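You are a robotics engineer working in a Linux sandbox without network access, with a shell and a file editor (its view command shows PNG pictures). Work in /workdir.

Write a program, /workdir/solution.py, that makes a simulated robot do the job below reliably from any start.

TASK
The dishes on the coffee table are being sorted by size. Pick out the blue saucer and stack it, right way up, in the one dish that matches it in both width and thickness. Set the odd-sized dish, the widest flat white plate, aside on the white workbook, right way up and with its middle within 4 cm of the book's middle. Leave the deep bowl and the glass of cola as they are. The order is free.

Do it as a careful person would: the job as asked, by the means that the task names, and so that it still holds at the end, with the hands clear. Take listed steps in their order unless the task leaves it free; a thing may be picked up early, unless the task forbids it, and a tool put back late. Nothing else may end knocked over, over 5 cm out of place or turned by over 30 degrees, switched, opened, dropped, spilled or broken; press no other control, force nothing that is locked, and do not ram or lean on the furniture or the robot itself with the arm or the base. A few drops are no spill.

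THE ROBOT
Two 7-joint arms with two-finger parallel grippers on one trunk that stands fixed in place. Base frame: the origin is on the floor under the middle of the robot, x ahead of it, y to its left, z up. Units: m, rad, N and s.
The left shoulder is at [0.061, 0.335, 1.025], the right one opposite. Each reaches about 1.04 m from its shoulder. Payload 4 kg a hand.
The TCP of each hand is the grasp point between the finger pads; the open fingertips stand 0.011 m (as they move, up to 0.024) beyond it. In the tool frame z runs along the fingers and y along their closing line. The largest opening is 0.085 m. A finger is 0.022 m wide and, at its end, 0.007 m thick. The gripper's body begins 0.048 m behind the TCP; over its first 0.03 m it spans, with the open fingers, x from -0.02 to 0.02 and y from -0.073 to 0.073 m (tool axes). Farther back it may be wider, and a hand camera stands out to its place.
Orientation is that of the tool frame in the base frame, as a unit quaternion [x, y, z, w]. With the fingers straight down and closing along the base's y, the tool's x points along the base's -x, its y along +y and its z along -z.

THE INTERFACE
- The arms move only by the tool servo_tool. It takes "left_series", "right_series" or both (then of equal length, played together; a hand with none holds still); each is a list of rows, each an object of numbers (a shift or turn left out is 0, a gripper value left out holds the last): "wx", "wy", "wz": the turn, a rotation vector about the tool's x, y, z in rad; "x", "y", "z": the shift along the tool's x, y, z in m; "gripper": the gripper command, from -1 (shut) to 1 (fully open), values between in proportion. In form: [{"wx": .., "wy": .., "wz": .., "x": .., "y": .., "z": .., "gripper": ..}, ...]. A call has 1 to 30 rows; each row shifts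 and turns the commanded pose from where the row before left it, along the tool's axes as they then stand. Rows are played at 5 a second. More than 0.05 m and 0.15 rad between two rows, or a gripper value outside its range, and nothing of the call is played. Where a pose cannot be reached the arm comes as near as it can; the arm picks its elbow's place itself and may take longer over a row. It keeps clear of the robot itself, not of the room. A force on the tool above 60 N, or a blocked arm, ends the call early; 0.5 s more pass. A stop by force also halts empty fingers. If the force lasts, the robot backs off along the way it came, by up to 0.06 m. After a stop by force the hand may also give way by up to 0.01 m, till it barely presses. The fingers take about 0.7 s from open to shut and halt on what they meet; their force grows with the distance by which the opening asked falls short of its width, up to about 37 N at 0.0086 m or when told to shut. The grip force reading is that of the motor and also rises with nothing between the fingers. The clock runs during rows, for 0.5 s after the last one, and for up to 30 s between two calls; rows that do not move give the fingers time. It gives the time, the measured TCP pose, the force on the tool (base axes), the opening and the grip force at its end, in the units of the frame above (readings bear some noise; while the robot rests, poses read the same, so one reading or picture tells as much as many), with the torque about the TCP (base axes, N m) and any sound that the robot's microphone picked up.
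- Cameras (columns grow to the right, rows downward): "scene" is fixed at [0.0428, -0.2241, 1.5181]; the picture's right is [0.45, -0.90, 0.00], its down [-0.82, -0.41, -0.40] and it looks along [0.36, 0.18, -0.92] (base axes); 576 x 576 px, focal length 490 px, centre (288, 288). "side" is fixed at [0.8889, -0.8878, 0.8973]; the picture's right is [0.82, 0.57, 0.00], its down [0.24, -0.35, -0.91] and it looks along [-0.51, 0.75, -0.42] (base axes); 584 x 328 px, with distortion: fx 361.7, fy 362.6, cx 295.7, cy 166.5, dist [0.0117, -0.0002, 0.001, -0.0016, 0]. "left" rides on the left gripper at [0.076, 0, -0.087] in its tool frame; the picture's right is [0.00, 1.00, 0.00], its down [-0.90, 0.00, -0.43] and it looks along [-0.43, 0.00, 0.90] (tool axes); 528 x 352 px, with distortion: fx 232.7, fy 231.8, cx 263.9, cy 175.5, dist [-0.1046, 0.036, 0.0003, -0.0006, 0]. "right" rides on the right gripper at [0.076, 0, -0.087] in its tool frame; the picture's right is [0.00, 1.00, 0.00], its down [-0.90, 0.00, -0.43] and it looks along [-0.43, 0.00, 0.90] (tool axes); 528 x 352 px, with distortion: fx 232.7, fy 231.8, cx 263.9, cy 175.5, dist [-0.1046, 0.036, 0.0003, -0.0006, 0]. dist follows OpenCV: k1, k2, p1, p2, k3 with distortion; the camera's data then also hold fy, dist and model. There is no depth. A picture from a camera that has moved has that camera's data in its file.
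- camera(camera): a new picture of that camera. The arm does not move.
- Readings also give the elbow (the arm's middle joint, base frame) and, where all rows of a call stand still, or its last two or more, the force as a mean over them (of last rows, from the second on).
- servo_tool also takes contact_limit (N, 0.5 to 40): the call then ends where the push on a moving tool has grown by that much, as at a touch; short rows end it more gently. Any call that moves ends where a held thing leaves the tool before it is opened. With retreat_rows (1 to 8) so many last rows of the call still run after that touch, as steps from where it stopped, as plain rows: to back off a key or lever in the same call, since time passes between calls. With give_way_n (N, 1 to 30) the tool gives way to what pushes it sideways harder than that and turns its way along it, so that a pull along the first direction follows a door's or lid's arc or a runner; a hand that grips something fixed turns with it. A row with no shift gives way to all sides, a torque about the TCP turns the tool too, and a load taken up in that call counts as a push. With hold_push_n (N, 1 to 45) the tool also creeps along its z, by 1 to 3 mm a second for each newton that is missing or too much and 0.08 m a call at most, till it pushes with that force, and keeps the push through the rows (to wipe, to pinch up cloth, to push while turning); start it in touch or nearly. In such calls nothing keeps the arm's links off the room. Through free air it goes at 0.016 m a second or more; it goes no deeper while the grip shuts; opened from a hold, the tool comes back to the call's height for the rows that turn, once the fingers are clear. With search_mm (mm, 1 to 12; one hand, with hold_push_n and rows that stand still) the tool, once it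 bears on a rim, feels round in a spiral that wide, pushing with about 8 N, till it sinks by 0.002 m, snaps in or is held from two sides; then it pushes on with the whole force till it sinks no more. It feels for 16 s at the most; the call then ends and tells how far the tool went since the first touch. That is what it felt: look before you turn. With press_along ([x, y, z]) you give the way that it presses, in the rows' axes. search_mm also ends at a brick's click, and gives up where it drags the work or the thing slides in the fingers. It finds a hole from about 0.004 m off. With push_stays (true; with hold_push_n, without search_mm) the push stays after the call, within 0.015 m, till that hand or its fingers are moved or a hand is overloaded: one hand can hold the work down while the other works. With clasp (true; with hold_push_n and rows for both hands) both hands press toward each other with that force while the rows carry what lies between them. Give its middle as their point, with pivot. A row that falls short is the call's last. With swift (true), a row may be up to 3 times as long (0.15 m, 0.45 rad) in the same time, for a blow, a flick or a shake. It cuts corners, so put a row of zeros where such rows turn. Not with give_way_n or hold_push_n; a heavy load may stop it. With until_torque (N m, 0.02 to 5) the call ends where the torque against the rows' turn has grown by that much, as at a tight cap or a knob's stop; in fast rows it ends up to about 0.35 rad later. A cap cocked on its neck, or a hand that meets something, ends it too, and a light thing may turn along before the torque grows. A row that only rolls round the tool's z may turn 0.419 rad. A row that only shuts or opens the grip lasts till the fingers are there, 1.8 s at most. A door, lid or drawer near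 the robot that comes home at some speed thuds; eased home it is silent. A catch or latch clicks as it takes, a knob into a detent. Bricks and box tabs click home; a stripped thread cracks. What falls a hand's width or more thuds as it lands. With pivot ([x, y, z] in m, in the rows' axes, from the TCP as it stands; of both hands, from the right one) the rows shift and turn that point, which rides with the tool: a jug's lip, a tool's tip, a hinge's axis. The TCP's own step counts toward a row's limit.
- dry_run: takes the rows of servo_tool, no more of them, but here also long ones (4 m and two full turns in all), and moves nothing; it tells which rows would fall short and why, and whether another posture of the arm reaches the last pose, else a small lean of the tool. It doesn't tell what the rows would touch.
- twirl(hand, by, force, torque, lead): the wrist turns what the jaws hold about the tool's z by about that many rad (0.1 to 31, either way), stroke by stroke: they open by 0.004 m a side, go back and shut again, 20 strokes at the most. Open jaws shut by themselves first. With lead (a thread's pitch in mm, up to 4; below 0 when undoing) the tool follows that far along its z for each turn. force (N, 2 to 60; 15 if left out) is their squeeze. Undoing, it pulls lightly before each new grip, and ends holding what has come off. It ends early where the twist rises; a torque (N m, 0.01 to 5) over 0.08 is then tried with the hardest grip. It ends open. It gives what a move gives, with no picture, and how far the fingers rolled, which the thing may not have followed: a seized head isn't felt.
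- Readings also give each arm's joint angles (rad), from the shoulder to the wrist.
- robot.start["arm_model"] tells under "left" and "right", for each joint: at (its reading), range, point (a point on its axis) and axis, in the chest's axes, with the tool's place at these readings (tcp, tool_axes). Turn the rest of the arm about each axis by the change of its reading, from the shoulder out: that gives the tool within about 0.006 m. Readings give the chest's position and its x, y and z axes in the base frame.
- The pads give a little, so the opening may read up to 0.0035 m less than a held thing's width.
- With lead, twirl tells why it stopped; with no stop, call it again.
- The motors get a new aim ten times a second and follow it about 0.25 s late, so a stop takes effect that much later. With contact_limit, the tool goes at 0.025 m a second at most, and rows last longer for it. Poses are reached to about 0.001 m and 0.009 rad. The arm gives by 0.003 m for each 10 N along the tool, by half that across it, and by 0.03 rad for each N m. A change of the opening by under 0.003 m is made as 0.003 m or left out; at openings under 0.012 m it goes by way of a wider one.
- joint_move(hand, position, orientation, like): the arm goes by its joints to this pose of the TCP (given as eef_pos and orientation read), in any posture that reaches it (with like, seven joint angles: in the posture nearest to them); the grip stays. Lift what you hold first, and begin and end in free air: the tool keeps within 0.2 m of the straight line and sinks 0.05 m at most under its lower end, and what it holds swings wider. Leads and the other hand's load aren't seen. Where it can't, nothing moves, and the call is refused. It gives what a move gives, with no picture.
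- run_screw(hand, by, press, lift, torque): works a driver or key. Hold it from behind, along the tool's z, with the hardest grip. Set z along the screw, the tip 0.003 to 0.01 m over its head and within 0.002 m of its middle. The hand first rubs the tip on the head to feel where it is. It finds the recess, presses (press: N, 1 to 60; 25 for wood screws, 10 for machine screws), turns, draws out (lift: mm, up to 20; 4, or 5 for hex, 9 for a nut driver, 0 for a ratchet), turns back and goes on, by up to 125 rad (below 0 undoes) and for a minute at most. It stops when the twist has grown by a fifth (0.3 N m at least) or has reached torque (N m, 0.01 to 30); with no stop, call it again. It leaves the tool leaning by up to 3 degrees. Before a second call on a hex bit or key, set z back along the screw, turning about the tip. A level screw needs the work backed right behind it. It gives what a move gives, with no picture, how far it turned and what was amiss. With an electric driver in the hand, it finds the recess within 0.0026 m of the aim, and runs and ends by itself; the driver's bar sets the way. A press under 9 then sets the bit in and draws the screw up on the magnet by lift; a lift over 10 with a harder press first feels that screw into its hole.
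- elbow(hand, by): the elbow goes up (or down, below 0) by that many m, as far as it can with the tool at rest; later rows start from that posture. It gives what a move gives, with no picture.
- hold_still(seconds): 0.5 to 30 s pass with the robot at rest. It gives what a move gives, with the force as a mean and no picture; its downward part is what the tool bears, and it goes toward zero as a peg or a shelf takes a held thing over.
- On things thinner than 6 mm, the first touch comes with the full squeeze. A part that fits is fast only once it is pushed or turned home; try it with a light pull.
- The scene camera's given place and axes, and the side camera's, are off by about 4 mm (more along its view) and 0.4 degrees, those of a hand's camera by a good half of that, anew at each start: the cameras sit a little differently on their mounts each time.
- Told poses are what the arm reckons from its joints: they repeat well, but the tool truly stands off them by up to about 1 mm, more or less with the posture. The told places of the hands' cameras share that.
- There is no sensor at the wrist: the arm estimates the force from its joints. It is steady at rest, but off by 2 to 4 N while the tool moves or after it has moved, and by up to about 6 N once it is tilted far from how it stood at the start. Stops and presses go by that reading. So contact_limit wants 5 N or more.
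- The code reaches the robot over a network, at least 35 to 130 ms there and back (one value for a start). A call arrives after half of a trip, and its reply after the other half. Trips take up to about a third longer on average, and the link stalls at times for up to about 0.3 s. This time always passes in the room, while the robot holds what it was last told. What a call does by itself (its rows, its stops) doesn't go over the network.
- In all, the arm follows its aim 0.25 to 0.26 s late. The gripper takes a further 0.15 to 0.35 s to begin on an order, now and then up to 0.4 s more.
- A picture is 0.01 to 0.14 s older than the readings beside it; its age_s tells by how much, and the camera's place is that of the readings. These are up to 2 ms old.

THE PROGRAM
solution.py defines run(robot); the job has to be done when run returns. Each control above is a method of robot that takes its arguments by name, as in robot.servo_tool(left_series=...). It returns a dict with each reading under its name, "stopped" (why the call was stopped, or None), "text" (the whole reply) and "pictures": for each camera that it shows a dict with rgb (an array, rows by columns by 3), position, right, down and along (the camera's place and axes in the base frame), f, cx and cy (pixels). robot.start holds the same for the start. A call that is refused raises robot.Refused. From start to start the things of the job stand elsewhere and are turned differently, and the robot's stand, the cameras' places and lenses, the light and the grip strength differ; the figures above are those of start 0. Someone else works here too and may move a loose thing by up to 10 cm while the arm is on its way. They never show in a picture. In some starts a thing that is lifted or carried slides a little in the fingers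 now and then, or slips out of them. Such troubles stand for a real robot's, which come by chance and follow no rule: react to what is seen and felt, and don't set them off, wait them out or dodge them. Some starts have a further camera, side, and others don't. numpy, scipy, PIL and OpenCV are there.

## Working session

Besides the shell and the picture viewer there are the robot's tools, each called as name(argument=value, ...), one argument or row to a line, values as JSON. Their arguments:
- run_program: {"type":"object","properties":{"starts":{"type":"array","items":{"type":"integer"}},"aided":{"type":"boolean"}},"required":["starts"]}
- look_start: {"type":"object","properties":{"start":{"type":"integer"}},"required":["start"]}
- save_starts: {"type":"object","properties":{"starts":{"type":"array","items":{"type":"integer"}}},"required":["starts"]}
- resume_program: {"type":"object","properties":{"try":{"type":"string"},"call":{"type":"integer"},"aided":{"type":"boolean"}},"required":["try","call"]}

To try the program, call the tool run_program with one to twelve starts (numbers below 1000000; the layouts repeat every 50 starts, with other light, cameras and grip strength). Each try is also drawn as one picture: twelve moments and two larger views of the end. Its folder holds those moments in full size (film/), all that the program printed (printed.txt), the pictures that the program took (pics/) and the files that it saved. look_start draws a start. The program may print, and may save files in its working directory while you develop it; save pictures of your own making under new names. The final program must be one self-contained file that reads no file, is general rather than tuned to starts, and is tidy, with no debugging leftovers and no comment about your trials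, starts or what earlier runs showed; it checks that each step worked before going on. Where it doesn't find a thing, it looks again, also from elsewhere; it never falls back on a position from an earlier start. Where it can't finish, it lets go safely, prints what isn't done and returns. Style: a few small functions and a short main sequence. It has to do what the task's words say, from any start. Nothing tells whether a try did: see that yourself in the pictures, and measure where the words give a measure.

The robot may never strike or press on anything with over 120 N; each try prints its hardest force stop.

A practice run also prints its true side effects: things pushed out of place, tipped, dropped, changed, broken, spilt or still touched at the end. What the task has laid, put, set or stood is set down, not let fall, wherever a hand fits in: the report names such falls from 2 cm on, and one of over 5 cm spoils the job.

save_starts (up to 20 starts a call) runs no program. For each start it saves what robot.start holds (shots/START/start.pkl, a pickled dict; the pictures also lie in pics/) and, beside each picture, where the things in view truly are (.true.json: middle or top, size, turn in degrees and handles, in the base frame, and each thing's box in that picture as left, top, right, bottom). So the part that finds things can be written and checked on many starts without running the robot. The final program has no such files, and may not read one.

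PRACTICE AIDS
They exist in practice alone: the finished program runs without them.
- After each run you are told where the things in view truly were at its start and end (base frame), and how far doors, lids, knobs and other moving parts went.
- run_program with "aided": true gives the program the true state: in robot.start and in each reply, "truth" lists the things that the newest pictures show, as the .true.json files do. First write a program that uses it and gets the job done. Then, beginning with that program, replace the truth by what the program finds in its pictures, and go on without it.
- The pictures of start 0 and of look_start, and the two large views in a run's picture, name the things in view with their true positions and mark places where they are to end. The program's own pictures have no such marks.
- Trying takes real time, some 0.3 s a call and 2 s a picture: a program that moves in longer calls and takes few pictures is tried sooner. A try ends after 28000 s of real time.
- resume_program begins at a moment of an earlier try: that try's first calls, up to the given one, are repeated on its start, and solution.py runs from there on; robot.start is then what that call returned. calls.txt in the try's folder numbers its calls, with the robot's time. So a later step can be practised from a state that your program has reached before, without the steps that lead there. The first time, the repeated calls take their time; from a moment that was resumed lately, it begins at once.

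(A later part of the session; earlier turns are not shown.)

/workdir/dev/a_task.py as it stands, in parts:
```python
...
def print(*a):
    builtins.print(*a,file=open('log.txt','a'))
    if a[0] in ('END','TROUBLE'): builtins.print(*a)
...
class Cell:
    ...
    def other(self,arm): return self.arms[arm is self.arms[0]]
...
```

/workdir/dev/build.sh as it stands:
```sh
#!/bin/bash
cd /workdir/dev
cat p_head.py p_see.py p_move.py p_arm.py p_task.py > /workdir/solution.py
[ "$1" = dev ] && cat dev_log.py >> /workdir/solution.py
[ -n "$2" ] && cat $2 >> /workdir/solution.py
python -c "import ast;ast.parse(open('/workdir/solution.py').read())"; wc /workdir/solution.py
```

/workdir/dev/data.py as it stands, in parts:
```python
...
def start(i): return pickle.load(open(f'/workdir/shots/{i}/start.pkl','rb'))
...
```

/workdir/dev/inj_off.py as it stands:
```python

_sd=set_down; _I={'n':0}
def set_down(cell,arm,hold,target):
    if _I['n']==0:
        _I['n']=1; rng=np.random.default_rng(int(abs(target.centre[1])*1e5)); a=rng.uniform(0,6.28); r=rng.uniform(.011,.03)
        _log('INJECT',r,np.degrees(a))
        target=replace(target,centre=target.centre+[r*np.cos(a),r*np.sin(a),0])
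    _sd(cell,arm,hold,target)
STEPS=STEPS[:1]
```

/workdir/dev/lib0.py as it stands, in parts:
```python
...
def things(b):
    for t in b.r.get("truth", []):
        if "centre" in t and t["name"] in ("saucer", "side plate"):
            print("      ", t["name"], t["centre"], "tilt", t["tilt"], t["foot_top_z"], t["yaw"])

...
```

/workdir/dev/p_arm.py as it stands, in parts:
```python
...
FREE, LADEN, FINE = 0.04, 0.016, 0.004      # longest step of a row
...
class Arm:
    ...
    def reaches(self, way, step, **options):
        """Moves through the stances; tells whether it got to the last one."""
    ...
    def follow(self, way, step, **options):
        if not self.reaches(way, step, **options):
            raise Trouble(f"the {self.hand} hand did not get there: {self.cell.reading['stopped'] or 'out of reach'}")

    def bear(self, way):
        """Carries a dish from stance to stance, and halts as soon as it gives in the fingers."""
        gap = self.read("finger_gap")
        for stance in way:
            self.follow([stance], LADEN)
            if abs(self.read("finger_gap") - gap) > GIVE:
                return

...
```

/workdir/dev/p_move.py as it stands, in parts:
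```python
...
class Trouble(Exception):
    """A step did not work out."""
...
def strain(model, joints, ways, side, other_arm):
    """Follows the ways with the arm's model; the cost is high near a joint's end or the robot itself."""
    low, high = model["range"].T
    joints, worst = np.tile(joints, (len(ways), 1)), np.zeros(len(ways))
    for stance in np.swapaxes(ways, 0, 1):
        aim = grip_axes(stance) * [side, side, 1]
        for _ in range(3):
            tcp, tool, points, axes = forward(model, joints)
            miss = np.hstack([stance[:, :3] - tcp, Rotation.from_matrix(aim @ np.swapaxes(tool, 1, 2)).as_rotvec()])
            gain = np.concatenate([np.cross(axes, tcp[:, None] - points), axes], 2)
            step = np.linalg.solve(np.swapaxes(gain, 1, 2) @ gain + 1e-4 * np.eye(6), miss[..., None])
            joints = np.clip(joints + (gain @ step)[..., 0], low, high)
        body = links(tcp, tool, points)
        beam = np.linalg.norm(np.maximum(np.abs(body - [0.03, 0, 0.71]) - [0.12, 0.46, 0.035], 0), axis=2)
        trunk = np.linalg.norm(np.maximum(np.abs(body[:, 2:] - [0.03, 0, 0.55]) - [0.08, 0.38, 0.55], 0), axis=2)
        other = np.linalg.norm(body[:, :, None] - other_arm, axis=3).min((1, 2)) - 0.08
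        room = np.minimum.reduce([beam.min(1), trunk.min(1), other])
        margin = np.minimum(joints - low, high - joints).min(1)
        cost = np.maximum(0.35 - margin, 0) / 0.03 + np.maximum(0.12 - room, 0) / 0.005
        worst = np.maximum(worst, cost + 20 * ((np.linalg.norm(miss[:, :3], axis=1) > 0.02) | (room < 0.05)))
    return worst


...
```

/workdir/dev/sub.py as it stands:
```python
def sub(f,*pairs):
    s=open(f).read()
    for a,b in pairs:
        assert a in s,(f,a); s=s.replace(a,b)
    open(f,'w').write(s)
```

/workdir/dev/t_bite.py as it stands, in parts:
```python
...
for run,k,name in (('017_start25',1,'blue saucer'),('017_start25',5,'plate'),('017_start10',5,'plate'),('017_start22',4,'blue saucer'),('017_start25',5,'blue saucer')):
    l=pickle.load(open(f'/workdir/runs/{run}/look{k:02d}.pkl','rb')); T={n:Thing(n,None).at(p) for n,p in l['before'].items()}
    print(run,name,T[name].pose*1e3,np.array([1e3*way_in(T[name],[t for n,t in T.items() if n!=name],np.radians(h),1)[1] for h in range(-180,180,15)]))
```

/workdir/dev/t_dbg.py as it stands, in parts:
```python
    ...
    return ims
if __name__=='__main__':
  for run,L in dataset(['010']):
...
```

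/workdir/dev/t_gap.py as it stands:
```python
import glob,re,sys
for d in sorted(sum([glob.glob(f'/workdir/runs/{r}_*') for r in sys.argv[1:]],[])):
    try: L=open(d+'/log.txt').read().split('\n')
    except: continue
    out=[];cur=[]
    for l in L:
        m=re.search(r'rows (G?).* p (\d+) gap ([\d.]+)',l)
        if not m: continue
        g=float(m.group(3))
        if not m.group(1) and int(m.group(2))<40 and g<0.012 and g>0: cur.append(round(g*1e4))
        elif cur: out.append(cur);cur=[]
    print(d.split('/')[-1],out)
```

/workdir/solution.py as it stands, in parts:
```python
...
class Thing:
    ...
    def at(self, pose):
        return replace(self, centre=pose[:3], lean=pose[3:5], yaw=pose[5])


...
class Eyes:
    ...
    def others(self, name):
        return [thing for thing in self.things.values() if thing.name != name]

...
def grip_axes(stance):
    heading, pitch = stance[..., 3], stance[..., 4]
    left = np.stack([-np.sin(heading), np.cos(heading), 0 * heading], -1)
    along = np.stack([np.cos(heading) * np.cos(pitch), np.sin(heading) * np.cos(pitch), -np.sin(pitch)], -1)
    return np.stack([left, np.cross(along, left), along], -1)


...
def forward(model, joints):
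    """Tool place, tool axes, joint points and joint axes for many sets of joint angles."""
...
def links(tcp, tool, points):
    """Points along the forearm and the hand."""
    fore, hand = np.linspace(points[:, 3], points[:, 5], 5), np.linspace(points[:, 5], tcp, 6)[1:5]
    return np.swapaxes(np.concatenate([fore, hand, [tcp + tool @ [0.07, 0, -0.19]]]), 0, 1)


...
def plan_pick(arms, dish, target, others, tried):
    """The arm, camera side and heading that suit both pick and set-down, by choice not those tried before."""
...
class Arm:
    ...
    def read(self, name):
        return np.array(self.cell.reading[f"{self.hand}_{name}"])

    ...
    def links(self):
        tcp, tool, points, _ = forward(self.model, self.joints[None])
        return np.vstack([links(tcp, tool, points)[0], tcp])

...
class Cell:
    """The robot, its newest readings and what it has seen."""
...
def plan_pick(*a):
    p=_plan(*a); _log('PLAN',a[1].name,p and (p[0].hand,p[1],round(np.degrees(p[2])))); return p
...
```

```bash
cd /workdir; cut -c1-190 runs/029_start28/log.txt | grep -v "^      \(bowl\|white\|blue\|workbook\)" | sed -n '/PLAN plate/,$p' | head -120; python dev/t_gap.py 029
```

```text
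PLAN plate ('left', -1, -60)
    83.8 left 1 rows G  at [0.5489 0.2832 0.8498] h -90 p 90 gap 0.0201 f [-1.  2. -0.]  
    88.5 left 20 rows   at [0.4712 0.0579 0.5625] h -60 p 48 gap 0.0201 f [-0.  2. -1.]  
LOOK 5 t=88 held=None
      plate        2.71 [ 0.5506 -0.0793  0.46  ] tilt 0  err [ 0.6 -0.3  0. ] true tilt 0
    94.5 left 13 rows  {'contact_limit': 12} at [0.4814 0.0411 0.5169] h -60 p 48 gap 0.0201 f [-2.  2. -0.]  
    99.1 left 20 rows  {'contact_limit': 12} at [0.5009 0.005  0.4802] h -60 p 48 gap 0.0201 f [-2.  2. -2.]  
   101.2 left 7 rows  {'contact_limit': 12} at [ 0.5088 -0.0055  0.4786] h -60 p 48 gap 0.0201 f [-2.  2.  0.]   [plate [ 0.555 -0.086  0.46 ] tilt 0]
   102.4 left 1 rows G  at [ 0.509  -0.0058  0.4803] h -60 p 47 gap 0.0083 f [-0.  3.  1.]   [plate [ 0.557 -0.09   0.462] tilt 2]
   106.2 left 15 rows   at [ 0.5078 -0.0054  0.5093] h -60 p 32 gap 0.004 f [-1.  2. -4.]   [plate [ 0.557 -0.091  0.485] tilt 8]
LOOK 6 t=106 held=plate
      plate        2.07 [ 0.5576 -0.0917  0.4849] tilt 8  err [ 0.6 -0.7 -0.1] true tilt 8
DRY left -1 18 [-60. -50. -45.] True
   110.3 left 1 rows   at [ 0.5086 -0.0049  0.5229] h -60 p 31 gap 0.004 f [-1.  3. -4.]   [plate [ 0.558 -0.091  0.5  ] tilt 7]
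   111.4 left 2 rows   at [ 0.5156 -0.0292  0.524 ] h -59 p 31 gap 0.004 f [-1.  2. -3.]   [plate [ 0.566 -0.114  0.501] tilt 8]
   112.6 left 2 rows   at [ 0.5229 -0.0498  0.5228] h -57 p 31 gap 0.004 f [-1.  5. -3.]   [plate [ 0.576 -0.134  0.499] tilt 8]
   113.6 left 2 rows   at [ 0.5312 -0.0741  0.5242] h -56 p 30 gap 0.004 f [-0.  2. -3.]   [plate [ 0.586 -0.157  0.502] tilt 7]
   115.4 left 2 rows   at [ 0.5404 -0.0947  0.5231] h -55 p 31 gap 0.004 f [-0.  2. -4.]   [plate [ 0.596 -0.177  0.499] tilt 8]
   116.5 left 2 rows   at [ 0.5461 -0.1187  0.5213] h -53 p 31 gap 0.0053 f [-2.  4. -2.]   [plate [ 0.605 -0.198  0.491] tilt 12]
LOOK 7 t=116 held=plate
      plate        1.97 [ 0.6067 -0.1982  0.495 ] tilt 11  err [ 0.7 -0.2  1. ] true tilt 11
DRY left -1 18 [-53. -48. -45.] True
   120.2 left 1 rows   at [ 0.5474 -0.1186  0.5329] h -54 p 30 gap 0.0079 f [-1.  2. -2.]   [plate [ 0.605 -0.196  0.491] tilt 19]
LOOK 8 t=120 held=plate
      plate        1.91 [ 0.6058 -0.196   0.4916] tilt 17  err [1.8 0.  0.6] true tilt 17
   126.7 left 17 rows  {'contact_limit': 12} at [ 0.5499 -0.1222  0.4779] h -54 p 30 gap 0.004 f [-1.  3.  4.]   [plate [ 0.611 -0.205  0.474] tilt 6]
   129.2 left 1 rows G  at [ 0.5498 -0.1217  0.4784] h -53 p 29 gap 0.0145 f [-2.  3. -1.]   [plate [ 0.612 -0.205  0.469] tilt 9]
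   133.6 left 15 rows   at [ 0.527  -0.0923  0.4778] h -54 p 33 gap 0.0139 f [ 0.  2. -2.]  
   135.2 left 4 rows   at [ 0.5151 -0.0766  0.5224] h -54 p 33 gap 0.0139 f [-1.  2. -1.]  
   140.3 left 20 rows   at [0.5481 0.2831 0.8499] h -90 p 90 gap 0.0139 f [-2.  2. -2.]  
   141.5 left 1 rows G  at [0.5484 0.2832 0.8493] h -90 p 90 gap 0.0 f [-3.  0. -0.]  
LOOK 9 t=142 held=None
      plate        2.55 [ 0.6126 -0.2033  0.4688] tilt 8  err [ 0.6  0.7 -0.2] true tilt 10
DRY left -1 30 [-90. -45. -45.] True
PLAN plate ('left', -1, -45)
   147.3 left 1 rows G  at [0.5484 0.2832 0.8494] h -90 p 90 gap 0.0201 f [-3.  0. -0.]  
   152.2 left 20 rows   at [ 0.5026 -0.0906  0.5617] h -45 p 48 gap 0.0201 f [-3.  2. -0.]  
LOOK 10 t=152 held=None
      plate        2.53 [ 0.6131 -0.2034  0.4687] tilt 8  err [ 1.1  0.6 -0.3] true tilt 10
   158.1 left 13 rows  {'contact_limit': 12} at [ 0.5155 -0.1039  0.5153] h -45 p 48 gap 0.0201 f [-2.  2.  1.]  
   162.7 left 20 rows  {'contact_limit': 12} at [ 0.5436 -0.1319  0.4804] h -45 p 48 gap 0.0201 f [-2.  3. -0.]  
   164.6 left 6 rows  {'contact_limit': 12} at [ 0.5521 -0.1414  0.4789] h -45 p 48 gap 0.0201 f [-4.  3. -2.]   [plate [ 0.621 -0.209  0.469] tilt 11]
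   165.8 left 1 rows G  at [ 0.5542 -0.1416  0.4825] h -44 p 47 gap 0.0106 f [-2.  5.  4.]   [plate [ 0.625 -0.213  0.471] tilt 6]
   169.5 left 15 rows   at [ 0.5519 -0.1418  0.5198] h -45 p 32 gap 0.005 f [-1.  3. -4.]   [plate [ 0.625 -0.214  0.494] tilt 8]
LOOK 11 t=170 held=plate
      plate        1.95 [ 0.6254 -0.2139  0.4951] tilt 8  err [0.4 1.1 0.1] true tilt 8
DRY left -1 18 [-45. -45. -45.] True
   173.1 left 1 rows   at [ 0.5526 -0.1417  0.5221] h -45 p 31 gap 0.005 f [ 0.  3. -5.]   [plate [ 0.626 -0.214  0.498] tilt 7]
   174.1 left 2 rows   at [ 0.5593 -0.1647  0.5224] h -45 p 31 gap 0.0076 f [-3.  4. -3.]   [plate [ 0.632 -0.236  0.485] tilt 14]
LOOK 12 t=174 held=plate
      plate        1.85 [ 0.6328 -0.2354  0.4865] tilt 14  err [0.8 0.6 0.5] true tilt 14
   180.5 left 14 rows  {'contact_limit': 12} at [ 0.566  -0.169   0.4867] h -45 p 29 gap 0.004 f [-1.  3.  3.] stopped in row 14 (left hand): the force on the tool changed by as much as was 
   182.9 left 1 rows G  at [ 0.5661 -0.1691  0.4879] h -45 p 29 gap 0.0139 f [-1.  3. -1.]  
   186.6 left 15 rows   at [ 0.533  -0.1403  0.4837] h -45 p 33 gap 0.0139 f [ 2.  2. -1.]   [plate [ 0.638 -0.244  0.474] tilt 0]
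   188.0 left 4 rows   at [ 0.5179 -0.1263  0.5282] h -45 p 33 gap 0.0139 f [-0.  2. -2.]  
   193.5 left 20 rows   at [0.5505 0.2838 0.849 ] h -90 p 90 gap 0.0139 f [-1.  2.  1.]  
   194.7 left 1 rows G  at [0.5505 0.2835 0.8489] h -90 p 90 gap 0.0 f [-1.  2.  1.]  
LOOK 13 t=195 held=None
      plate        2.28 [ 0.6387 -0.2427  0.4741] tilt 1  err [0.7 1.3 0.1] true tilt 0
DRY left 1 30 [ 90. 330. 330.] True
PLAN plate ('left', 1, 330)
   201.3 left 1 rows G  at [0.5505 0.2835 0.8489] h 90 p 90 gap 0.0201 f [-1.  2.  1.]  
   205.9 left 20 rows   at [0.5304 0.0618 0.7617] h 223 p 90 gap 0.0201 f [-0.  2.  0.]  
   210.6 left 20 rows   at [ 0.5074 -0.1407  0.6343] h 330 p 69 gap 0.0201 f [-0.  2. -2.]  
   212.2 left 4 rows   at [ 0.5008 -0.163   0.5759] h 330 p 48 gap 0.0201 f [-2.  1.  1.]  
LOOK 14 t=212 held=None
      plate        2.38 [ 0.639  -0.2434  0.4741] tilt 0  err [1.  0.6 0.1] true tilt 0
   218.0 left 13 rows  {'contact_limit': 12} at [ 0.5185 -0.1737  0.5309] h 330 p 48 gap 0.0201 f [-1.  1.  1.]  
   222.6 left 20 rows  {'contact_limit': 12} at [ 0.5538 -0.1939  0.4926] h 330 p 48 gap 0.0201 f [-3.  3.  0.]  
   224.6 left 7 rows  {'contact_limit': 12} at [ 0.5654 -0.2007  0.4925] h 330 p 48 gap 0.0201 f [-1.  2. -2.]   [plate [ 0.645 -0.247  0.474] tilt 0]
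   225.8 left 1 rows G  at [ 0.5682 -0.2029  0.4963] h 330 p 47 gap 0.0079 f [-1. -0.  2.]   [plate [ 0.652 -0.25   0.477] tilt 3]
   229.3 left 14 rows   at [ 0.5662 -0.2013  0.5216] h 330 p 33 gap 0.0043 f [-1.  1. -3.]   [plate [ 0.651 -0.25   0.496] tilt 9]
LOOK 15 t=229 held=plate
      plate        1.80 [ 0.6517 -0.2503  0.496 ] tilt 9  err [ 0.7 -0.3 -0. ] true tilt 9
DRY left 1 18 [330. 330. 330.] True
   233.0 left 1 rows   at [ 0.5658 -0.2009  0.5228] h 330 p 31 gap 0.0043 f [-0.  2. -3.]   [plate [ 0.652 -0.25   0.499] tilt 8]
   234.2 left 2 rows   at [ 0.5718 -0.2263  0.5237] h 330 p 31 gap 0.0043 f [-0.  4. -2.]   [plate [ 0.658 -0.275  0.5  ] tilt 8]
   235.2 left 2 rows   at [ 0.5774 -0.2509  0.5243] h 330 p 31 gap 0.0043 f [-1.  1. -4.]   [plate [ 0.663 -0.3    0.501] tilt 8]
   237.0 left 2 rows   at [ 0.5837 -0.2757  0.5243] h 330 p 31 gap 0.0043 f [-1.  3. -4.]   [plate [ 0.67  -0.324  0.501] tilt 8]
   238.0 left 2 rows   at [ 0.5883 -0.2995  0.5237] h 330 p 31 gap 0.0043 f [ 0.  3. -2.]   [plate [ 0.674 -0.348  0.5  ] tilt 8]
LOOK 16 t=238 held=plate
      plate        1.55 [ 0.6746 -0.3484  0.5013] tilt 8  err [ 0.6 -0.4  1.3] true tilt 8
   243.2 left 10 rows  {'contact_limit': 12} at [ 0.5879 -0.2994  0.4916] h 330 p 30 gap 0.0043 f [-1.  2.  1.]   [plate [ 0.675 -0.349  0.476] tilt 2]
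   245.1 left 1 rows G  at [ 0.5881 -0.2984  0.4896] h 330 p 31 gap 0.0139 f [0. 2. 1.]   [plate [ 0.674 -0.349  0.474] tilt 0]
   248.4 left 13 rows   at [ 0.5546 -0.2809  0.4929] h 330 p 31 gap 0.0139 f [0. 2. 2.]  
   249.8 left 4 rows   at [ 0.5362 -0.2705  0.5378] h 330 p 31 gap 0.0139 f [-1. -0.  1.]  
   254.8 left 20 rows   at [ 0.5054 -0.0023  0.7436] h 250 p 90 gap 0.0139 f [-2.  1.  0.]  
   259.4 left 20 rows   at [0.5416 0.2355 0.8316] h 117 p 90 gap 0.0139 f [-3.  2. -1.]  
   260.8 left 4 rows   at [0.5488 0.2822 0.851 ] h 90 p 90 gap 0.0139 f [-3.  0.  0.]  
   262.2 left 1 rows G  at [0.5487 0.2824 0.8505] h 90 p 90 gap 0.0 f [-2.  1.  0.]  
LOOK 17 t=262 held=None
      plate        1.24 [ 0.675  -0.3481  0.474 ] tilt 0  err [1.  0.9 0. ] true tilt 0
029_start125 [[32, 32, 32, 32, 32, 32, 32, 32, 32, 32, 32], [48, 48, 48, 48, 48, 48, 48, 48, 48, 48, 48, 48, 48, 48, 48, 48, 48, 48, 44]]
029_start19 [[16, 8], [32, 29, 29, 29, 29, 29, 29, 29, 29, 29, 29, 29, 29, 29, 29, 29, 29, 29, 29, 24, 24, 24, 16], [48, 48, 48, 48, 48, 48, 48, 48, 48, 48, 48, 48, 48, 48, 48, 48, 48, 48]]
029_start22 [[29, 29, 29, 29, 29, 29, 29, 29, 29, 29, 29, 29, 29, 29, 29, 29, 29, 29], [48, 48, 48, 48, 48, 48, 48, 48, 48, 48, 48, 48, 48, 48, 48, 48, 45]]
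029_start25 [[32, 32, 32, 32, 32, 32, 32, 32, 32, 32, 32], [48, 48, 48, 48, 48, 48, 48, 48, 48, 48, 48, 48, 48, 48, 48, 48, 48, 48, 48]]
029_start28 [[26, 26, 26, 26, 26, 26, 26, 26, 26, 26, 26, 26, 26, 26, 26, 26, 26], [40, 40, 40, 40, 40, 40, 53, 79, 40], [50, 50, 76, 40], [43, 43, 43, 43, 43, 43, 43]]
029_start3 [[31, 31, 27, 27, 27, 27, 27, 27, 27, 27, 27, 27, 27, 27, 27, 27], [43, 43, 43, 43, 43, 43, 43, 43, 43, 43, 43, 43, 43, 43, 43, 43, 43, 47]]
029_start5 [[29, 29, 29, 29, 29, 29, 29, 29, 29, 29, 25, 25, 22, 22, 22, 22, 22, 22, 22], [40, 40, 40, 40, 40, 40, 40, 40, 40, 40, 40, 40, 40, 40, 40, 40]]
029_start75 [[32, 32, 32, 32, 32, 32, 32, 32, 32, 32, 32], [44, 44, 44, 44, 44, 44, 44, 44, 44, 40, 40, 40, 40], [48, 48, 48, 48, 48, 48, 48, 48, 48, 52]]
```

```bash
cd /workdir/dev; cat t_smoke.py; cat t_plan2.py | head -60; grep -n "dry_run" ../runs/029_start75/calls.txt | head; sed -n 60,75p ../runs/029_start75/calls.txt | cut -c1-250
```

```text
# offline smoke test with a fake robot that does nothing but planning
import pickle,numpy as np,data,os
os.chdir('/tmp'); exec(open('/workdir/solution.py').read())
class R:
    Refused=KeyError; start=data.start(25)
    def dry_run(s,**k): assert len(list(k.values())[0])<=30; return {'text':'every row is in reach'}
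c=Cell(R()); p=plan_pick(c.arms,c.things['blue saucer'],c.things['white saucer'],c.others('blue saucer'),[]); print(p)
print(plan_pick(c.arms,c.things['blue saucer'],c.things['white saucer'],c.others('blue saucer'),[p]))
print(plan_landing(*c.arms,Hold.expected(c.things['blue saucer']),c.things['white saucer'],c.others('blue saucer')))
print(plan_nudge(c.arms,c.things['white saucer']))
import sys,time
src=open('t_plan.py').read().split('rng=')[0]
exec(src)
def detail(arm,other,way,side):
    model=arm.model; low,high=model['range'].T; joints=arm.joints[None].copy(); out=[]
    for k,stance in enumerate(way):
        stance=stance[None]; aim=grip_axes(stance)*[side,side,1]
        for _ in range(3):
            tcp, tool, points, axes = forward(model, joints)
            miss = np.hstack([stance[:, :3] - tcp, Rotation.from_matrix(aim @ np.swapaxes(tool, 1, 2)).as_rotvec()])
            gain = np.concatenate([np.cross(axes, tcp[:, None] - points), axes], 2)
            step = np.linalg.solve(np.swapaxes(gain, 1, 2) @ gain + 1e-4 * np.eye(6), miss[..., None])
            joints = np.clip(joints + (gain @ step)[..., 0], low, high)
        body = links(tcp, tool, points)
        beam = np.linalg.norm(np.maximum(np.abs(body - [0.03, 0, 0.71]) - [0.12, 0.46, 0.035], 0), axis=2).min()
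        trunk = np.linalg.norm(np.maximum(np.abs(body[:, 2:] - [0.03, 0, 0.55]) - [0.08, 0.38, 0.55], 0), axis=2).min()
        oth = np.linalg.norm(body[:, :, None] - other.links(), axis=3).min() - 0.08
        m=np.minimum(joints - low, high - joints)[0]
        out.append((beam,trunk,oth,*m))
    out=np.array(out); 
    return "beam %.3f@%d trunk %.3f@%d other %.3f@%d"%(out[:,0].min(),out[:,0].argmin(),out[:,1].min(),out[:,1].argmin(),out[:,2].min(),out[:,2].argmin())+" q%d %.2f@%d"%(out[:,3:].min(0).argmin()+1,out[:,3:].min(),out[:,3:].min(1).argmin())
for i in (0,3,7,12,16,17,19,20,21,25,27,29):
    T=truth(i); st=start(i)
    c=lambda n,dz:np.array(T[n]['centre'])+[0,0,dz]
    th=dict(blue=Thing('blue saucer',c('blue',.01)),plate=Thing('plate',c('plate',.01)),white=Thing('white saucer',c('white',.01)),bowl=Thing('bowl',c('bowl',.034)),book=Thing('workbook',c('book',.007),yaw=np.radians(T['book']['yaw'])))
    p=th['plate'].centre
    arms=[A(st,h,[np.clip(p[0],.42,.6),s*.33+.6*p[1],.85]) for h,s in HANDS.items()]
    for a,b in (('blue','white'),('plate','book')):
        cost,pl=plan_pick(arms,th[a],th[b],[v for k,v in th.items() if k!=a])
        print(i,a,p[:2],f"{cost:5.1f} st {pl[4]:4.1f} {pl[0].hand:5} {pl[1]:2} {np.degrees(pl[2]):4.0f}>{np.degrees(pl[3][-1,3]):4.0f}",detail(pl[0],[x for x in arms if x is not pl[0]][0],pl[3],pl[1]))
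        th['blue']=Thing('blue saucer',th['white'].centre+[0,0,.006])
8:8 16.6 s dry_run
23:23 45.7 s dry_run
46:46 77.8 s dry_run
54:54 94.2 s dry_run
55:55 94.3 s dry_run
70:70 124.3 s dry_run
92:92 163.3 s dry_run
107:107 192.5 s dry_run
60 103.6 s camera
61 103.8 s camera
62 109.5 s servo_tool
63 114.2 s servo_tool
64 116.3 s servo_tool
65 117.7 s servo_tool
66 121.3 s servo_tool
67 121.4 s camera
68 121.6 s camera
69 121.7 s camera
70 124.3 s dry_run
71 125.1 s servo_tool
72 126.1 s servo_tool
73 127.3 s servo_tool
74 128.5 s servo_tool
75 129.5 s servo_tool
```

```bash
cd /workdir/dev; cat > t_opt.py <<'E'
import pickle,numpy as np,os,sys,data
os.chdir('/tmp'); exec(open('/workdir/solution.py').read())
def detail(arm,other,way,side,full=False):
    model=arm.model; low,high=model['range'].T; joints=arm.joints[None].copy(); out=[]
    for k,stance in enumerate(way):
        stance=stance[None]; aim=grip_axes(stance)*[side,side,1]
        for _ in range(3):
            tcp, tool, points, axes = forward(model, joints)
            miss = np.hstack([stance[:, :3] - tcp, Rotation.from_matrix(aim @ np.swapaxes(tool, 1, 2)).as_rotvec()])
            gain = np.concatenate([np.cross(axes, tcp[:, None] - points), axes], 2)
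            step = np.linalg.solve(np.swapaxes(gain, 1, 2) @ gain + 1e-4 * np.eye(6), miss[..., None])
            joints = np.clip(joints + (gain @ step)[..., 0], low, high)
        body = links(tcp, tool, points)
        beam = np.linalg.norm(np.maximum(np.abs(body - [0.03, 0, 0.71]) - [0.12, 0.46, 0.035], 0), axis=2)
        trunk = np.linalg.norm(np.maximum(np.abs(body[:, 2:] - [0.03, 0, 0.55]) - [0.08, 0.38, 0.55], 0), axis=2).min()
        oth = np.linalg.norm(body[:, :, None] - other.links(), axis=3).min() - 0.08
        m=np.minimum(joints - low, high - joints)[0]
        out.append((beam.min(),trunk,oth,*m))
        if full: print(k,stance[0,:3].round(3),np.degrees(stance[0,3:]).round(),beam.round(3)[0],round(trunk,3),joints[0].round(2),points[0,3].round(2),points[0,5].round(2))
    out=np.array(out); 
    return "beam %.3f@%d trunk %.3f@%d other %.3f@%d"%(out[:,0].min(),out[:,0].argmin(),out[:,1].min(),out[:,1].argmin(),out[:,2].min(),out[:,2].argmin())+" q%d %.2f@%d"%(out[:,3:].min(0).argmin()+1,out[:,3:].min(),out[:,3:].min(1).argmin())
def load(run,k,lay):
    L=pickle.load(open(f'/workdir/runs/{run}/look{k:02d}.pkl','rb')); M=pickle.load(open(f'/workdir/runs/{run}/look{k+1:02d}.pkl','rb'))
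    class R:
        Refused=KeyError; start=data.start(lay)
        def dry_run(s,**k): return {'text':'every row is in reach'}
    c=Cell(R()); c.reading={**c.reading,**L['reading']}
    for n,p in M['before'].items(): c.things[n]=Thing(n,np.zeros(3)).at(p)
    return c
def best_in_reach(options):
    options=sorted(options,key=lambda o:o[0])
    for cost,arm,side,way,stance in options[:N]:
        print(f"{cost:5.1f} {arm.hand:5} {side:2} {np.degrees(stance[3]):4.0f}>{np.degrees(way[-1,3]):4.0f}",detail(arm,c.arms[arm is c.arms[0]],way,side))
    cost,arm,side,way,stance=options[0]
    if FULL: detail(arm,c.arms[arm is c.arms[0]],way,side,True)
    return arm,side,stance
if __name__=='__main__':
    N=25;FULL=True
    c=load('029_start75',5,25)
    print({n:t.centre.round(3) for n,t in c.things.items()})
    plan_pick(c.arms,c.things['plate'],c.things['workbook'],c.others('plate'),[])
E
python t_opt.py; grep -n "PLAN plate\|DRY" ../runs/029_start25/log.txt ../runs/029_start125/log.txt ../runs/029_start75/log.txt;  sed -n '/PLAN plate/,$p' ../runs/029_start25/log.txt | grep rows | cut -c1-100
```

```text
{'blue saucer': array([0.397, 0.184, 0.476]), 'plate': array([ 0.372, -0.029,  0.47 ]), 'white saucer': array([0.395, 0.184, 0.47 ]), 'bowl': array([0.592, 0.13 , 0.518]), 'workbook': array([ 0.461, -0.385,  0.464])}
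 35.6 right -1   75>  30 beam 0.055@19 trunk 0.135@17 other 0.420@6 q4 0.23@9
 38.8 right -1  105>  30 beam 0.090@27 trunk 0.179@28 other 0.416@6 q2 0.10@28
 41.0 right -1 -270>-330 beam 0.089@24 trunk 0.171@22 other 0.208@6 q7 0.00@1
 42.4 right -1  120>  30 beam 0.090@27 trunk 0.179@28 other 0.392@6 q2 0.12@28
 45.5 right -1  135>  30 beam 0.090@27 trunk 0.179@28 other 0.363@6 q2 0.13@28
 47.7 right -1  150>  30 beam 0.090@27 trunk 0.179@28 other 0.327@6 q2 0.13@28
 48.8 left  -1 -120> -90 beam 0.218@13 trunk 0.239@0 other 0.200@27 q2 0.00@8
 49.1 left  -1 -120> -75 beam 0.166@29 trunk 0.201@29 other 0.194@27 q2 0.00@8
 49.4 left  -1 -120> -60 beam 0.100@29 trunk 0.131@29 other 0.189@27 q2 0.00@8
 49.9 right  1  105> 270 beam 0.142@29 trunk 0.114@24 other 0.239@29 q1 0.00@16
 50.0 right  1  300> 300 beam 0.036@12 trunk 0.065@12 other 0.041@8 q7 0.35@0
 50.0 right  1   90> 255 beam 0.153@10 trunk 0.192@12 other 0.249@29 q2 0.00@17
 50.9 right  1  300> 285 beam 0.036@12 trunk 0.065@12 other 0.041@8 q7 0.35@0
 51.7 right  1  300> 270 beam 0.036@12 trunk 0.065@12 other 0.041@8 q7 0.35@0
 53.1 left  -1 -120>-105 beam 0.221@13 trunk 0.239@0 other 0.207@27 q2 0.00@8
 53.2 right -1   90>  30 beam 0.089@24 trunk 0.171@22 other 0.426@6 q2 0.04@28
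 53.4 left   1    0> -30 beam 0.000@10 trunk 0.000@10 other 0.189@27 q7 0.00@4
 53.6 left   1   15> -30 beam 0.000@10 trunk 0.000@10 other 0.188@7 q7 0.00@6
 53.7 left   1   30> -30 beam 0.000@10 trunk 0.000@10 other 0.136@7 q7 0.06@6
 53.9 left   1   45> -30 beam 0.000@10 trunk 0.000@13 other 0.089@7 q7 0.26@0
 53.9 left   1    0> -45 beam 0.000@10 trunk 0.000@10 other 0.188@27 q7 0.00@4
 54.1 left   1   15> -45 beam 0.000@10 trunk 0.000@10 other 0.188@27 q7 0.00@6
 54.2 left   1   30> -45 beam 0.000@10 trunk 0.000@10 other 0.136@7 q7 0.06@6
 54.3 right  1   90> 240 beam 0.153@10 trunk 0.192@12 other 0.324@27 q2 0.00@18
 54.3 left   1  300> 300 beam 0.058@10 trunk 0.078@10 other 0.189@27 q2 0.00@8
0 [ 0.42  -0.347  0.852] [-90.  90.] [0.662 0.611 0.565 0.526 0.496 0.446 0.398 0.355 0.319 0.358] 0.24 [ 0.4   0.45  0.59  2.09 -0.38  0.7  -2.7 ] [ 0.23 -0.26  1.4 ] [ 0.42 -0.35  1.16]
1 [ 0.43  -0.319  0.825] [-63.  90.] [0.655 0.601 0.553 0.512 0.479 0.431 0.386 0.346 0.314 0.347] 0.258 [ 0.34  0.51  0.42  2.08 -0.34  0.61 -2.35] [ 0.26 -0.27  1.39] [ 0.43 -0.32  1.13]
2 [ 0.44  -0.292  0.798] [-35.  90.] [0.647 0.591 0.54  0.497 0.464 0.417 0.375 0.339 0.312 0.348] 0.288 [ 0.29  0.57  0.26  2.06 -0.27  0.53 -2.02] [ 0.28 -0.27  1.38] [ 0.44 -0.29  1.11]
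3 [ 0.45  -0.265  0.771] [-8. 90.] [0.636 0.579 0.528 0.484 0.45  0.406 0.367 0.335 0.313 0.362] 0.294 [ 0.25  0.64  0.12  2.03 -0.15  0.47 -1.72] [ 0.31 -0.27  1.36] [ 0.45 -0.26  1.08]
4 [ 0.46  -0.237  0.744] [20. 90.] [0.622 0.565 0.514 0.471 0.437 0.396 0.361 0.333 0.316 0.383] 0.302 [ 0.22  0.73 -0.    1.99  0.    0.43 -1.45] [ 0.33 -0.27  1.34] [ 0.46 -0.24  1.05]
5 [ 0.47  -0.21   0.717] [47. 90.] [0.607 0.551 0.501 0.459 0.426 0.388 0.357 0.334 0.322 0.405] 0.313 [ 0.21  0.81 -0.1   1.93  0.18  0.41 -1.19] [ 0.36 -0.27  1.31] [ 0.47 -0.21  1.03]
6 [ 0.48  -0.183  0.69 ] [75. 90.] [0.59  0.536 0.488 0.447 0.417 0.382 0.355 0.337 0.33  0.42 ] 0.324 [ 0.21  0.9  -0.18  1.86  0.36  0.41 -0.92] [ 0.38 -0.27  1.29] [ 0.48 -0.18  1.  ]
7 [ 0.443 -0.183  0.658] [75. 80.] [0.581 0.516 0.455 0.4   0.353 0.321 0.299 0.289 0.29  0.365] 0.306 [ 0.08  0.96 -0.22  2.07  0.4   0.05 -0.87] [ 0.4  -0.31  1.27] [ 0.43 -0.24  0.96]
8 [ 0.406 -0.183  0.626] [75. 69.] [0.55  0.479 0.41  0.344 0.283 0.258 0.244 0.244 0.249 0.311] 0.267 [-0.06  1.1  -0.23  2.22  0.49 -0.32 -0.78] [ 0.43 -0.36  1.22] [ 0.38 -0.29  0.91]
9 [ 0.368 -0.183  0.594] [75. 58.] [0.494 0.42  0.348 0.277 0.209 0.194 0.193 0.201 0.211 0.26 ] 0.216 [-0.21  1.32 -0.2   2.3   0.64 -0.62 -0.65] [ 0.46 -0.42  1.13] [ 0.33 -0.34  0.86]
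10 [ 0.331 -0.183  0.562] [75. 48.] [0.414 0.341 0.27  0.201 0.136 0.138 0.149 0.161 0.183 0.216] 0.168 [-0.4   1.56 -0.14  2.27  0.88 -0.8  -0.54] [ 0.45 -0.5   1.03] [ 0.28 -0.38  0.79]
11 [ 0.35  -0.111  0.479] [75. 48.] [0.376 0.309 0.246 0.19  0.147 0.158 0.178 0.207 0.242 0.241] 0.187 [-0.21  1.75 -0.24  2.03  0.73 -0.8  -0.57] [ 0.46 -0.42  0.95] [ 0.3  -0.31  0.71]
12 [ 0.35  -0.111  0.525] [75. 31.] [0.324 0.26  0.206 0.165 0.132 0.147 0.168 0.193 0.221 0.232] 0.172 [-0.5   1.83 -0.26  1.99  1.22 -0.79 -0.69] [ 0.41 -0.53  0.92] [ 0.28 -0.37  0.68]
13 [ 0.351 -0.136  0.525] [72. 31.] [0.318 0.251 0.193 0.151 0.118 0.137 0.161 0.189 0.219 0.223] 0.158 [-0.57  1.83 -0.22  2.01  1.24 -0.82 -0.68] [ 0.4  -0.55  0.92] [ 0.27 -0.39  0.68]
14 [ 0.352 -0.16   0.525] [69. 31.] [0.313 0.243 0.182 0.138 0.105 0.127 0.154 0.185 0.218 0.214] 0.148 [-0.63  1.83 -0.18  2.02  1.26 -0.85 -0.68] [ 0.39 -0.57  0.92] [ 0.26 -0.41  0.68]
15 [ 0.353 -0.184  0.525] [65. 31.] [0.31  0.238 0.173 0.125 0.093 0.117 0.147 0.181 0.216 0.206] 0.14 [-0.69  1.83 -0.15  2.03  1.28 -0.88 -0.68] [ 0.37 -0.59  0.92] [ 0.24 -0.43  0.68]
16 [ 0.354 -0.208  0.525] [62. 31.] [0.308 0.235 0.167 0.114 0.08  0.108 0.141 0.177 0.215 0.197] 0.136 [-0.75  1.83 -0.12  2.03  1.3  -0.9  -0.69] [ 0.35 -0.61  0.92] [ 0.23 -0.44  0.68]
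17 [ 0.356 -0.232  0.525] [59. 31.] [0.308 0.234 0.164 0.107 0.069 0.099 0.135 0.174 0.214 0.189] 0.135 [-0.81  1.82 -0.09  2.03  1.32 -0.93 -0.71] [ 0.34 -0.63  0.92] [ 0.22 -0.46  0.68]
18 [ 0.357 -0.255  0.525] [56. 31.] [0.308 0.234 0.163 0.103 0.06  0.091 0.13  0.171 0.213 0.181] 0.136 [-0.86  1.81 -0.06  2.03  1.34 -0.95 -0.73] [ 0.32 -0.64  0.92] [ 0.21 -0.47  0.68]
19 [ 0.359 -0.278  0.525] [52. 31.] [0.31  0.235 0.164 0.103 0.055 0.083 0.125 0.168 0.213 0.173] 0.137 [-0.91  1.81 -0.04  2.02  1.36 -0.97 -0.75] [ 0.31 -0.66  0.93] [ 0.2  -0.49  0.68]
20 [ 0.361 -0.301  0.525] [49. 31.] [0.313 0.238 0.166 0.105 0.057 0.076 0.12  0.166 0.212 0.166] 0.139 [-0.96  1.8  -0.02  2.01  1.38 -0.99 -0.77] [ 0.29 -0.67  0.93] [ 0.19 -0.5   0.68]
21 [ 0.363 -0.323  0.525] [46. 31.] [0.316 0.241 0.17  0.11  0.062 0.071 0.116 0.164 0.212 0.162] 0.143 [-1.    1.79  0.    2.01  1.39 -1.01 -0.8 ] [ 0.28 -0.68  0.93] [ 0.18 -0.51  0.68]
22 [ 0.365 -0.346  0.525] [43. 31.] [0.319 0.245 0.175 0.115 0.07  0.071 0.113 0.162 0.212 0.16 ] 0.149 [-1.04  1.78  0.02  2.    1.4  -1.03 -0.83] [ 0.26 -0.69  0.94] [ 0.17 -0.53  0.68]
23 [ 0.368 -0.368  0.525] [40. 31.] [0.323 0.249 0.18  0.122 0.078 0.073 0.11  0.161 0.213 0.161] 0.155 [-1.08  1.77  0.03  1.98  1.4  -1.05 -0.86] [ 0.25 -0.7   0.94] [ 0.16 -0.54  0.68]
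24 [ 0.371 -0.39   0.525] [36. 31.] [0.327 0.254 0.185 0.129 0.088 0.078 0.11  0.16  0.214 0.164] 0.163 [-1.11  1.76  0.04  1.97  1.4  -1.07 -0.89] [ 0.24 -0.7   0.95] [ 0.16 -0.55  0.68]
25 [ 0.374 -0.411  0.525] [33. 31.] [0.331 0.259 0.191 0.137 0.097 0.085 0.112 0.16  0.215 0.168] 0.171 [-1.14  1.75  0.04  1.96  1.39 -1.08 -0.92] [ 0.23 -0.71  0.95] [ 0.15 -0.56  0.68]
26 [ 0.377 -0.433  0.525] [30. 31.] [0.335 0.263 0.197 0.144 0.106 0.093 0.117 0.162 0.216 0.175] 0.18 [-1.17  1.74  0.04  1.95  1.39 -1.09 -0.94] [ 0.22 -0.71  0.95] [ 0.15 -0.57  0.68]
27 [ 0.377 -0.433  0.565] [30. 31.] [0.363 0.288 0.216 0.152 0.106 0.09  0.105 0.145 0.197 0.167] 0.18 [-1.17  1.65  0.04  2.05  1.38 -1.09 -0.92] [ 0.22 -0.72  0.99] [ 0.15 -0.57  0.72]
28 [ 0.377 -0.433  0.491] [30. 31.] [0.312 0.244 0.184 0.142 0.109 0.107 0.136 0.183 0.237 0.188] 0.18 [-1.17  1.82  0.04  1.85  1.39 -1.09 -0.97] [ 0.21 -0.71  0.92] [ 0.15 -0.57  0.65]
29 [ 0.326 -0.462  0.536] [30. 31.] [0.35  0.282 0.22  0.17  0.135 0.109 0.1   0.126 0.171 0.166] 0.18 [-1.27  1.71  0.16  1.94  1.53 -1.14 -0.98] [ 0.18 -0.73  0.97] [ 0.1 -0.6  0.7]
../runs/029_start25/log.txt:11:DRY right 1 30 [90. 90. 90.] True
../runs/029_start25/log.txt:32:DRY right 1 18 [90. 90. 90.] True
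../runs/029_start25/log.txt:60:DRY right -1 30 [ -90. -283. -330.] True
../runs/029_start25/log.txt:61:PLAN plate ('right', -1, -270)
../runs/029_start25/log.txt:82:DRY right -1 18 [-270. -309. -330.] True
../runs/029_start125/log.txt:11:DRY right 1 30 [ 90.  93. 105.] True
../runs/029_start125/log.txt:32:DRY right 1 18 [90. 90. 90.] True
../runs/029_start125/log.txt:60:DRY left -1 30 [ -90. -107.  -60.] False
../runs/029_start125/log.txt:61:DRY right -1 30 [ -90. -283. -330.] True
../runs/029_start125/log.txt:62:PLAN plate ('right', -1, -270)
../runs/029_start125/log.txt:83:DRY right -1 18 [-270. -309. -330.] True
../runs/029_start75/log.txt:11:DRY right -1 30 [-90.  75.  75.] True
../runs/029_start75/log.txt:33:DRY right -1 18 [75. 85. 90.] True
../runs/029_start75/log.txt:62:DRY left 1 6 [90. 90. 90.] True
../runs/029_start75/log.txt:73:DRY left -1 30 [ -90. -107.  -60.] False
../runs/029_start75/log.txt:74:DRY right -1 30 [-90.  65.  30.] True
../runs/029_start75/log.txt:75:PLAN plate ('right', -1, 75)
../runs/029_start75/log.txt:96:DRY right -1 18 [75. 46. 30.] True
../runs/029_start75/log.txt:121:DRY right -1 30 [-90.  54.  30.] True
../runs/029_start75/log.txt:122:PLAN plate ('right', -1, 60)
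../runs/029_start75/log.txt:143:DRY right -1 18 [60. 41. 30.] True
    78.7 right 1 rows G  at [ 0.4198 -0.3486  0.849 ] h -90 p 90 gap 0.0201 f [-0.  0.  1.]  
    83.3 right 20 rows   at [ 0.4683 -0.2155  0.716 ] h -240 p 90 gap 0.0201 f [0. 0. 1.]  
    86.3 right 12 rows   at [ 0.3732 -0.1885  0.5617] h -270 p 48 gap 0.0201 f [-1. -0.  1.]  
    92.8 right 13 rows  {'contact_limit': 12} at [ 0.3707 -0.1683  0.5166] h -270 p 48 gap 0.0201 f 
    97.3 right 20 rows  {'contact_limit': 12} at [ 0.3724 -0.1292  0.4805] h -270 p 48 gap 0.0201 f 
    99.4 right 7 rows  {'contact_limit': 12} at [ 0.3727 -0.1144  0.4787] h -270 p 48 gap 0.0201 f [
   101.0 right 1 rows G  at [ 0.3722 -0.1142  0.4805] h -270 p 47 gap 0.0088 f [ 1. -1.  3.]   [plat
   104.6 right 15 rows   at [ 0.3727 -0.1144  0.5092] h -270 p 32 gap 0.0048 f [ 1.  0. -2.]   [plat
   108.1 right 1 rows   at [ 0.3727 -0.1138  0.5228] h -270 p 31 gap 0.0048 f [ 2.  2. -3.]   [plate
   109.1 right 2 rows   at [ 0.371  -0.1377  0.5223] h -273 p 31 gap 0.0048 f [ 1.  1. -3.]   [plate
   110.1 right 2 rows   at [ 0.3707 -0.1592  0.5223] h -277 p 31 gap 0.0048 f [ 0.  1. -3.]   [plate
   111.1 right 2 rows   at [ 0.3698 -0.1825  0.5225] h -281 p 31 gap 0.0048 f [ 1.  1. -2.]   [plate
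   112.1 right 2 rows   at [ 0.3693 -0.2033  0.5224] h -285 p 31 gap 0.0048 f [ 2.  2. -2.]   [plate
   113.2 right 2 rows   at [ 0.368  -0.2252  0.5227] h -289 p 31 gap 0.0048 f [ 2.  0. -2.]   [plate
   114.3 right 2 rows   at [ 0.3684 -0.245   0.5218] h -292 p 31 gap 0.0048 f [ 2.  2. -2.]   [plate
   115.3 right 2 rows   at [ 0.3675 -0.2667  0.5223] h -296 p 31 gap 0.0048 f [ 1.  1. -2.]   [plate
   116.3 right 2 rows   at [ 0.3669 -0.2857  0.5225] h -300 p 31 gap 0.0048 f [ 1.  1. -4.]   [plate
   117.3 right 2 rows   at [ 0.368  -0.3052  0.5225] h -304 p 31 gap 0.0048 f [ 1.  1. -3.]   [plate
   118.5 right 2 rows   at [ 0.3669 -0.3257  0.5227] h -307 p 31 gap 0.0048 f [ 0.  1. -3.]   [plate
   119.5 right 2 rows   at [ 0.3684 -0.343   0.5232] h -311 p 31 gap 0.0048 f [ 0.  1. -2.]   [plate
   120.6 right 2 rows   at [ 0.3692 -0.3623  0.5215] h -315 p 31 gap 0.0048 f [-1.  2. -2.]   [plate
   121.6 right 2 rows   at [ 0.3703 -0.3807  0.5233] h -319 p 31 gap 0.0048 f [ 1.  3. -1.]   [plate
   122.6 right 2 rows   at [ 0.3713 -0.3985  0.5221] h -323 p 31 gap 0.0048 f [ 1.  0. -2.]   [plate
   123.7 right 2 rows   at [ 0.3735 -0.4158  0.5225] h -326 p 31 gap 0.0048 f [ 1. -0. -2.]   [plate
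   124.7 right 2 rows   at [ 0.376  -0.4341  0.523 ] h -330 p 31 gap 0.0048 f [ 1.  2. -4.]   [plate
   130.1 right 10 rows  {'contact_limit': 12} at [ 0.377  -0.4335  0.4908] h -330 p 30 gap 0.0048 f 
   131.3 right 1 rows G  at [ 0.3771 -0.4335  0.4899] h -330 p 31 gap 0.0139 f [0. 1. 2.]   [plate [
   134.6 right 13 rows   at [ 0.343  -0.4543  0.4918] h -330 p 31 gap 0.0139 f [-0.  1.  1.]  
   136.0 right 4 rows   at [ 0.3257 -0.4634  0.5366] h -330 p 31 gap 0.0139 f [-0.  3.  0.]  
   141.3 right 20 rows   at [ 0.4592 -0.4258  0.7431] h -250 p 90 gap 0.0139 f [-1.  1. -0.]  
   145.9 right 20 rows   at [ 0.4274 -0.3618  0.832 ] h -117 p 90 gap 0.0139 f [-0.  0. -1.]  
   147.3 right 4 rows   at [ 0.4193 -0.3481  0.849 ] h -90 p 90 gap 0.0139 f [-2.  1.  1.]  
   148.5 right 1 rows G  at [ 0.4196 -0.3482  0.8493] h -90 p 90 gap 0.0 f [-2.  1.  1.]  
```

```bash
cd /workdir/dev; python - <<'E'
from sub import sub
sub('p_move.py',('(room < 0.05)','(room < 0.07)'))
sub('p_arm.py',
 ('''        for stance in way:
            self.follow([stance], LADEN)
            if abs(''','''        for leg, stance in enumerate(way):
            if not self.reaches([stance], LADEN):
                self.reaches([way[max(leg - 3, 0)]], LADEN)     # back to where there is room to set it down
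                raise Trouble(f"the {self.hand} hand could not carry on")
            if abs('''))
E
./build.sh dev inj_off.py; python t_smoke.py | tail -2; python t_opt.py | head -8
```

```text
  955  5712 47203 /workdir/solution.py
[0.35858258 0.12257144 0.49902719 1.04719755 0.54105207]
(<__main__.Arm object at 0x7f4e789f3620>, array([0.39393586, 0.18380512, 0.48299311, 1.57079633, 1.57079633]))
{'blue saucer': array([0.397, 0.184, 0.476]), 'plate': array([ 0.372, -0.029,  0.47 ]), 'white saucer': array([0.395, 0.184, 0.47 ]), 'bowl': array([0.592, 0.13 , 0.518]), 'workbook': array([ 0.461, -0.385,  0.464])}
 38.8 right -1  105>  30 beam 0.090@27 trunk 0.179@28 other 0.416@6 q2 0.10@28
 41.0 right -1 -270>-330 beam 0.089@24 trunk 0.171@22 other 0.208@6 q7 0.00@1
 42.4 right -1  120>  30 beam 0.090@27 trunk 0.179@28 other 0.392@6 q2 0.12@28
 45.5 right -1  135>  30 beam 0.090@27 trunk 0.179@28 other 0.363@6 q2 0.13@28
 47.7 right -1  150>  30 beam 0.090@27 trunk 0.179@28 other 0.327@6 q2 0.13@28
 48.8 left  -1 -120> -90 beam 0.218@13 trunk 0.239@0 other 0.200@27 q2 0.00@8
 49.1 left  -1 -120> -75 beam 0.166@29 trunk 0.201@29 other 0.194@27 q2 0.00@8
```

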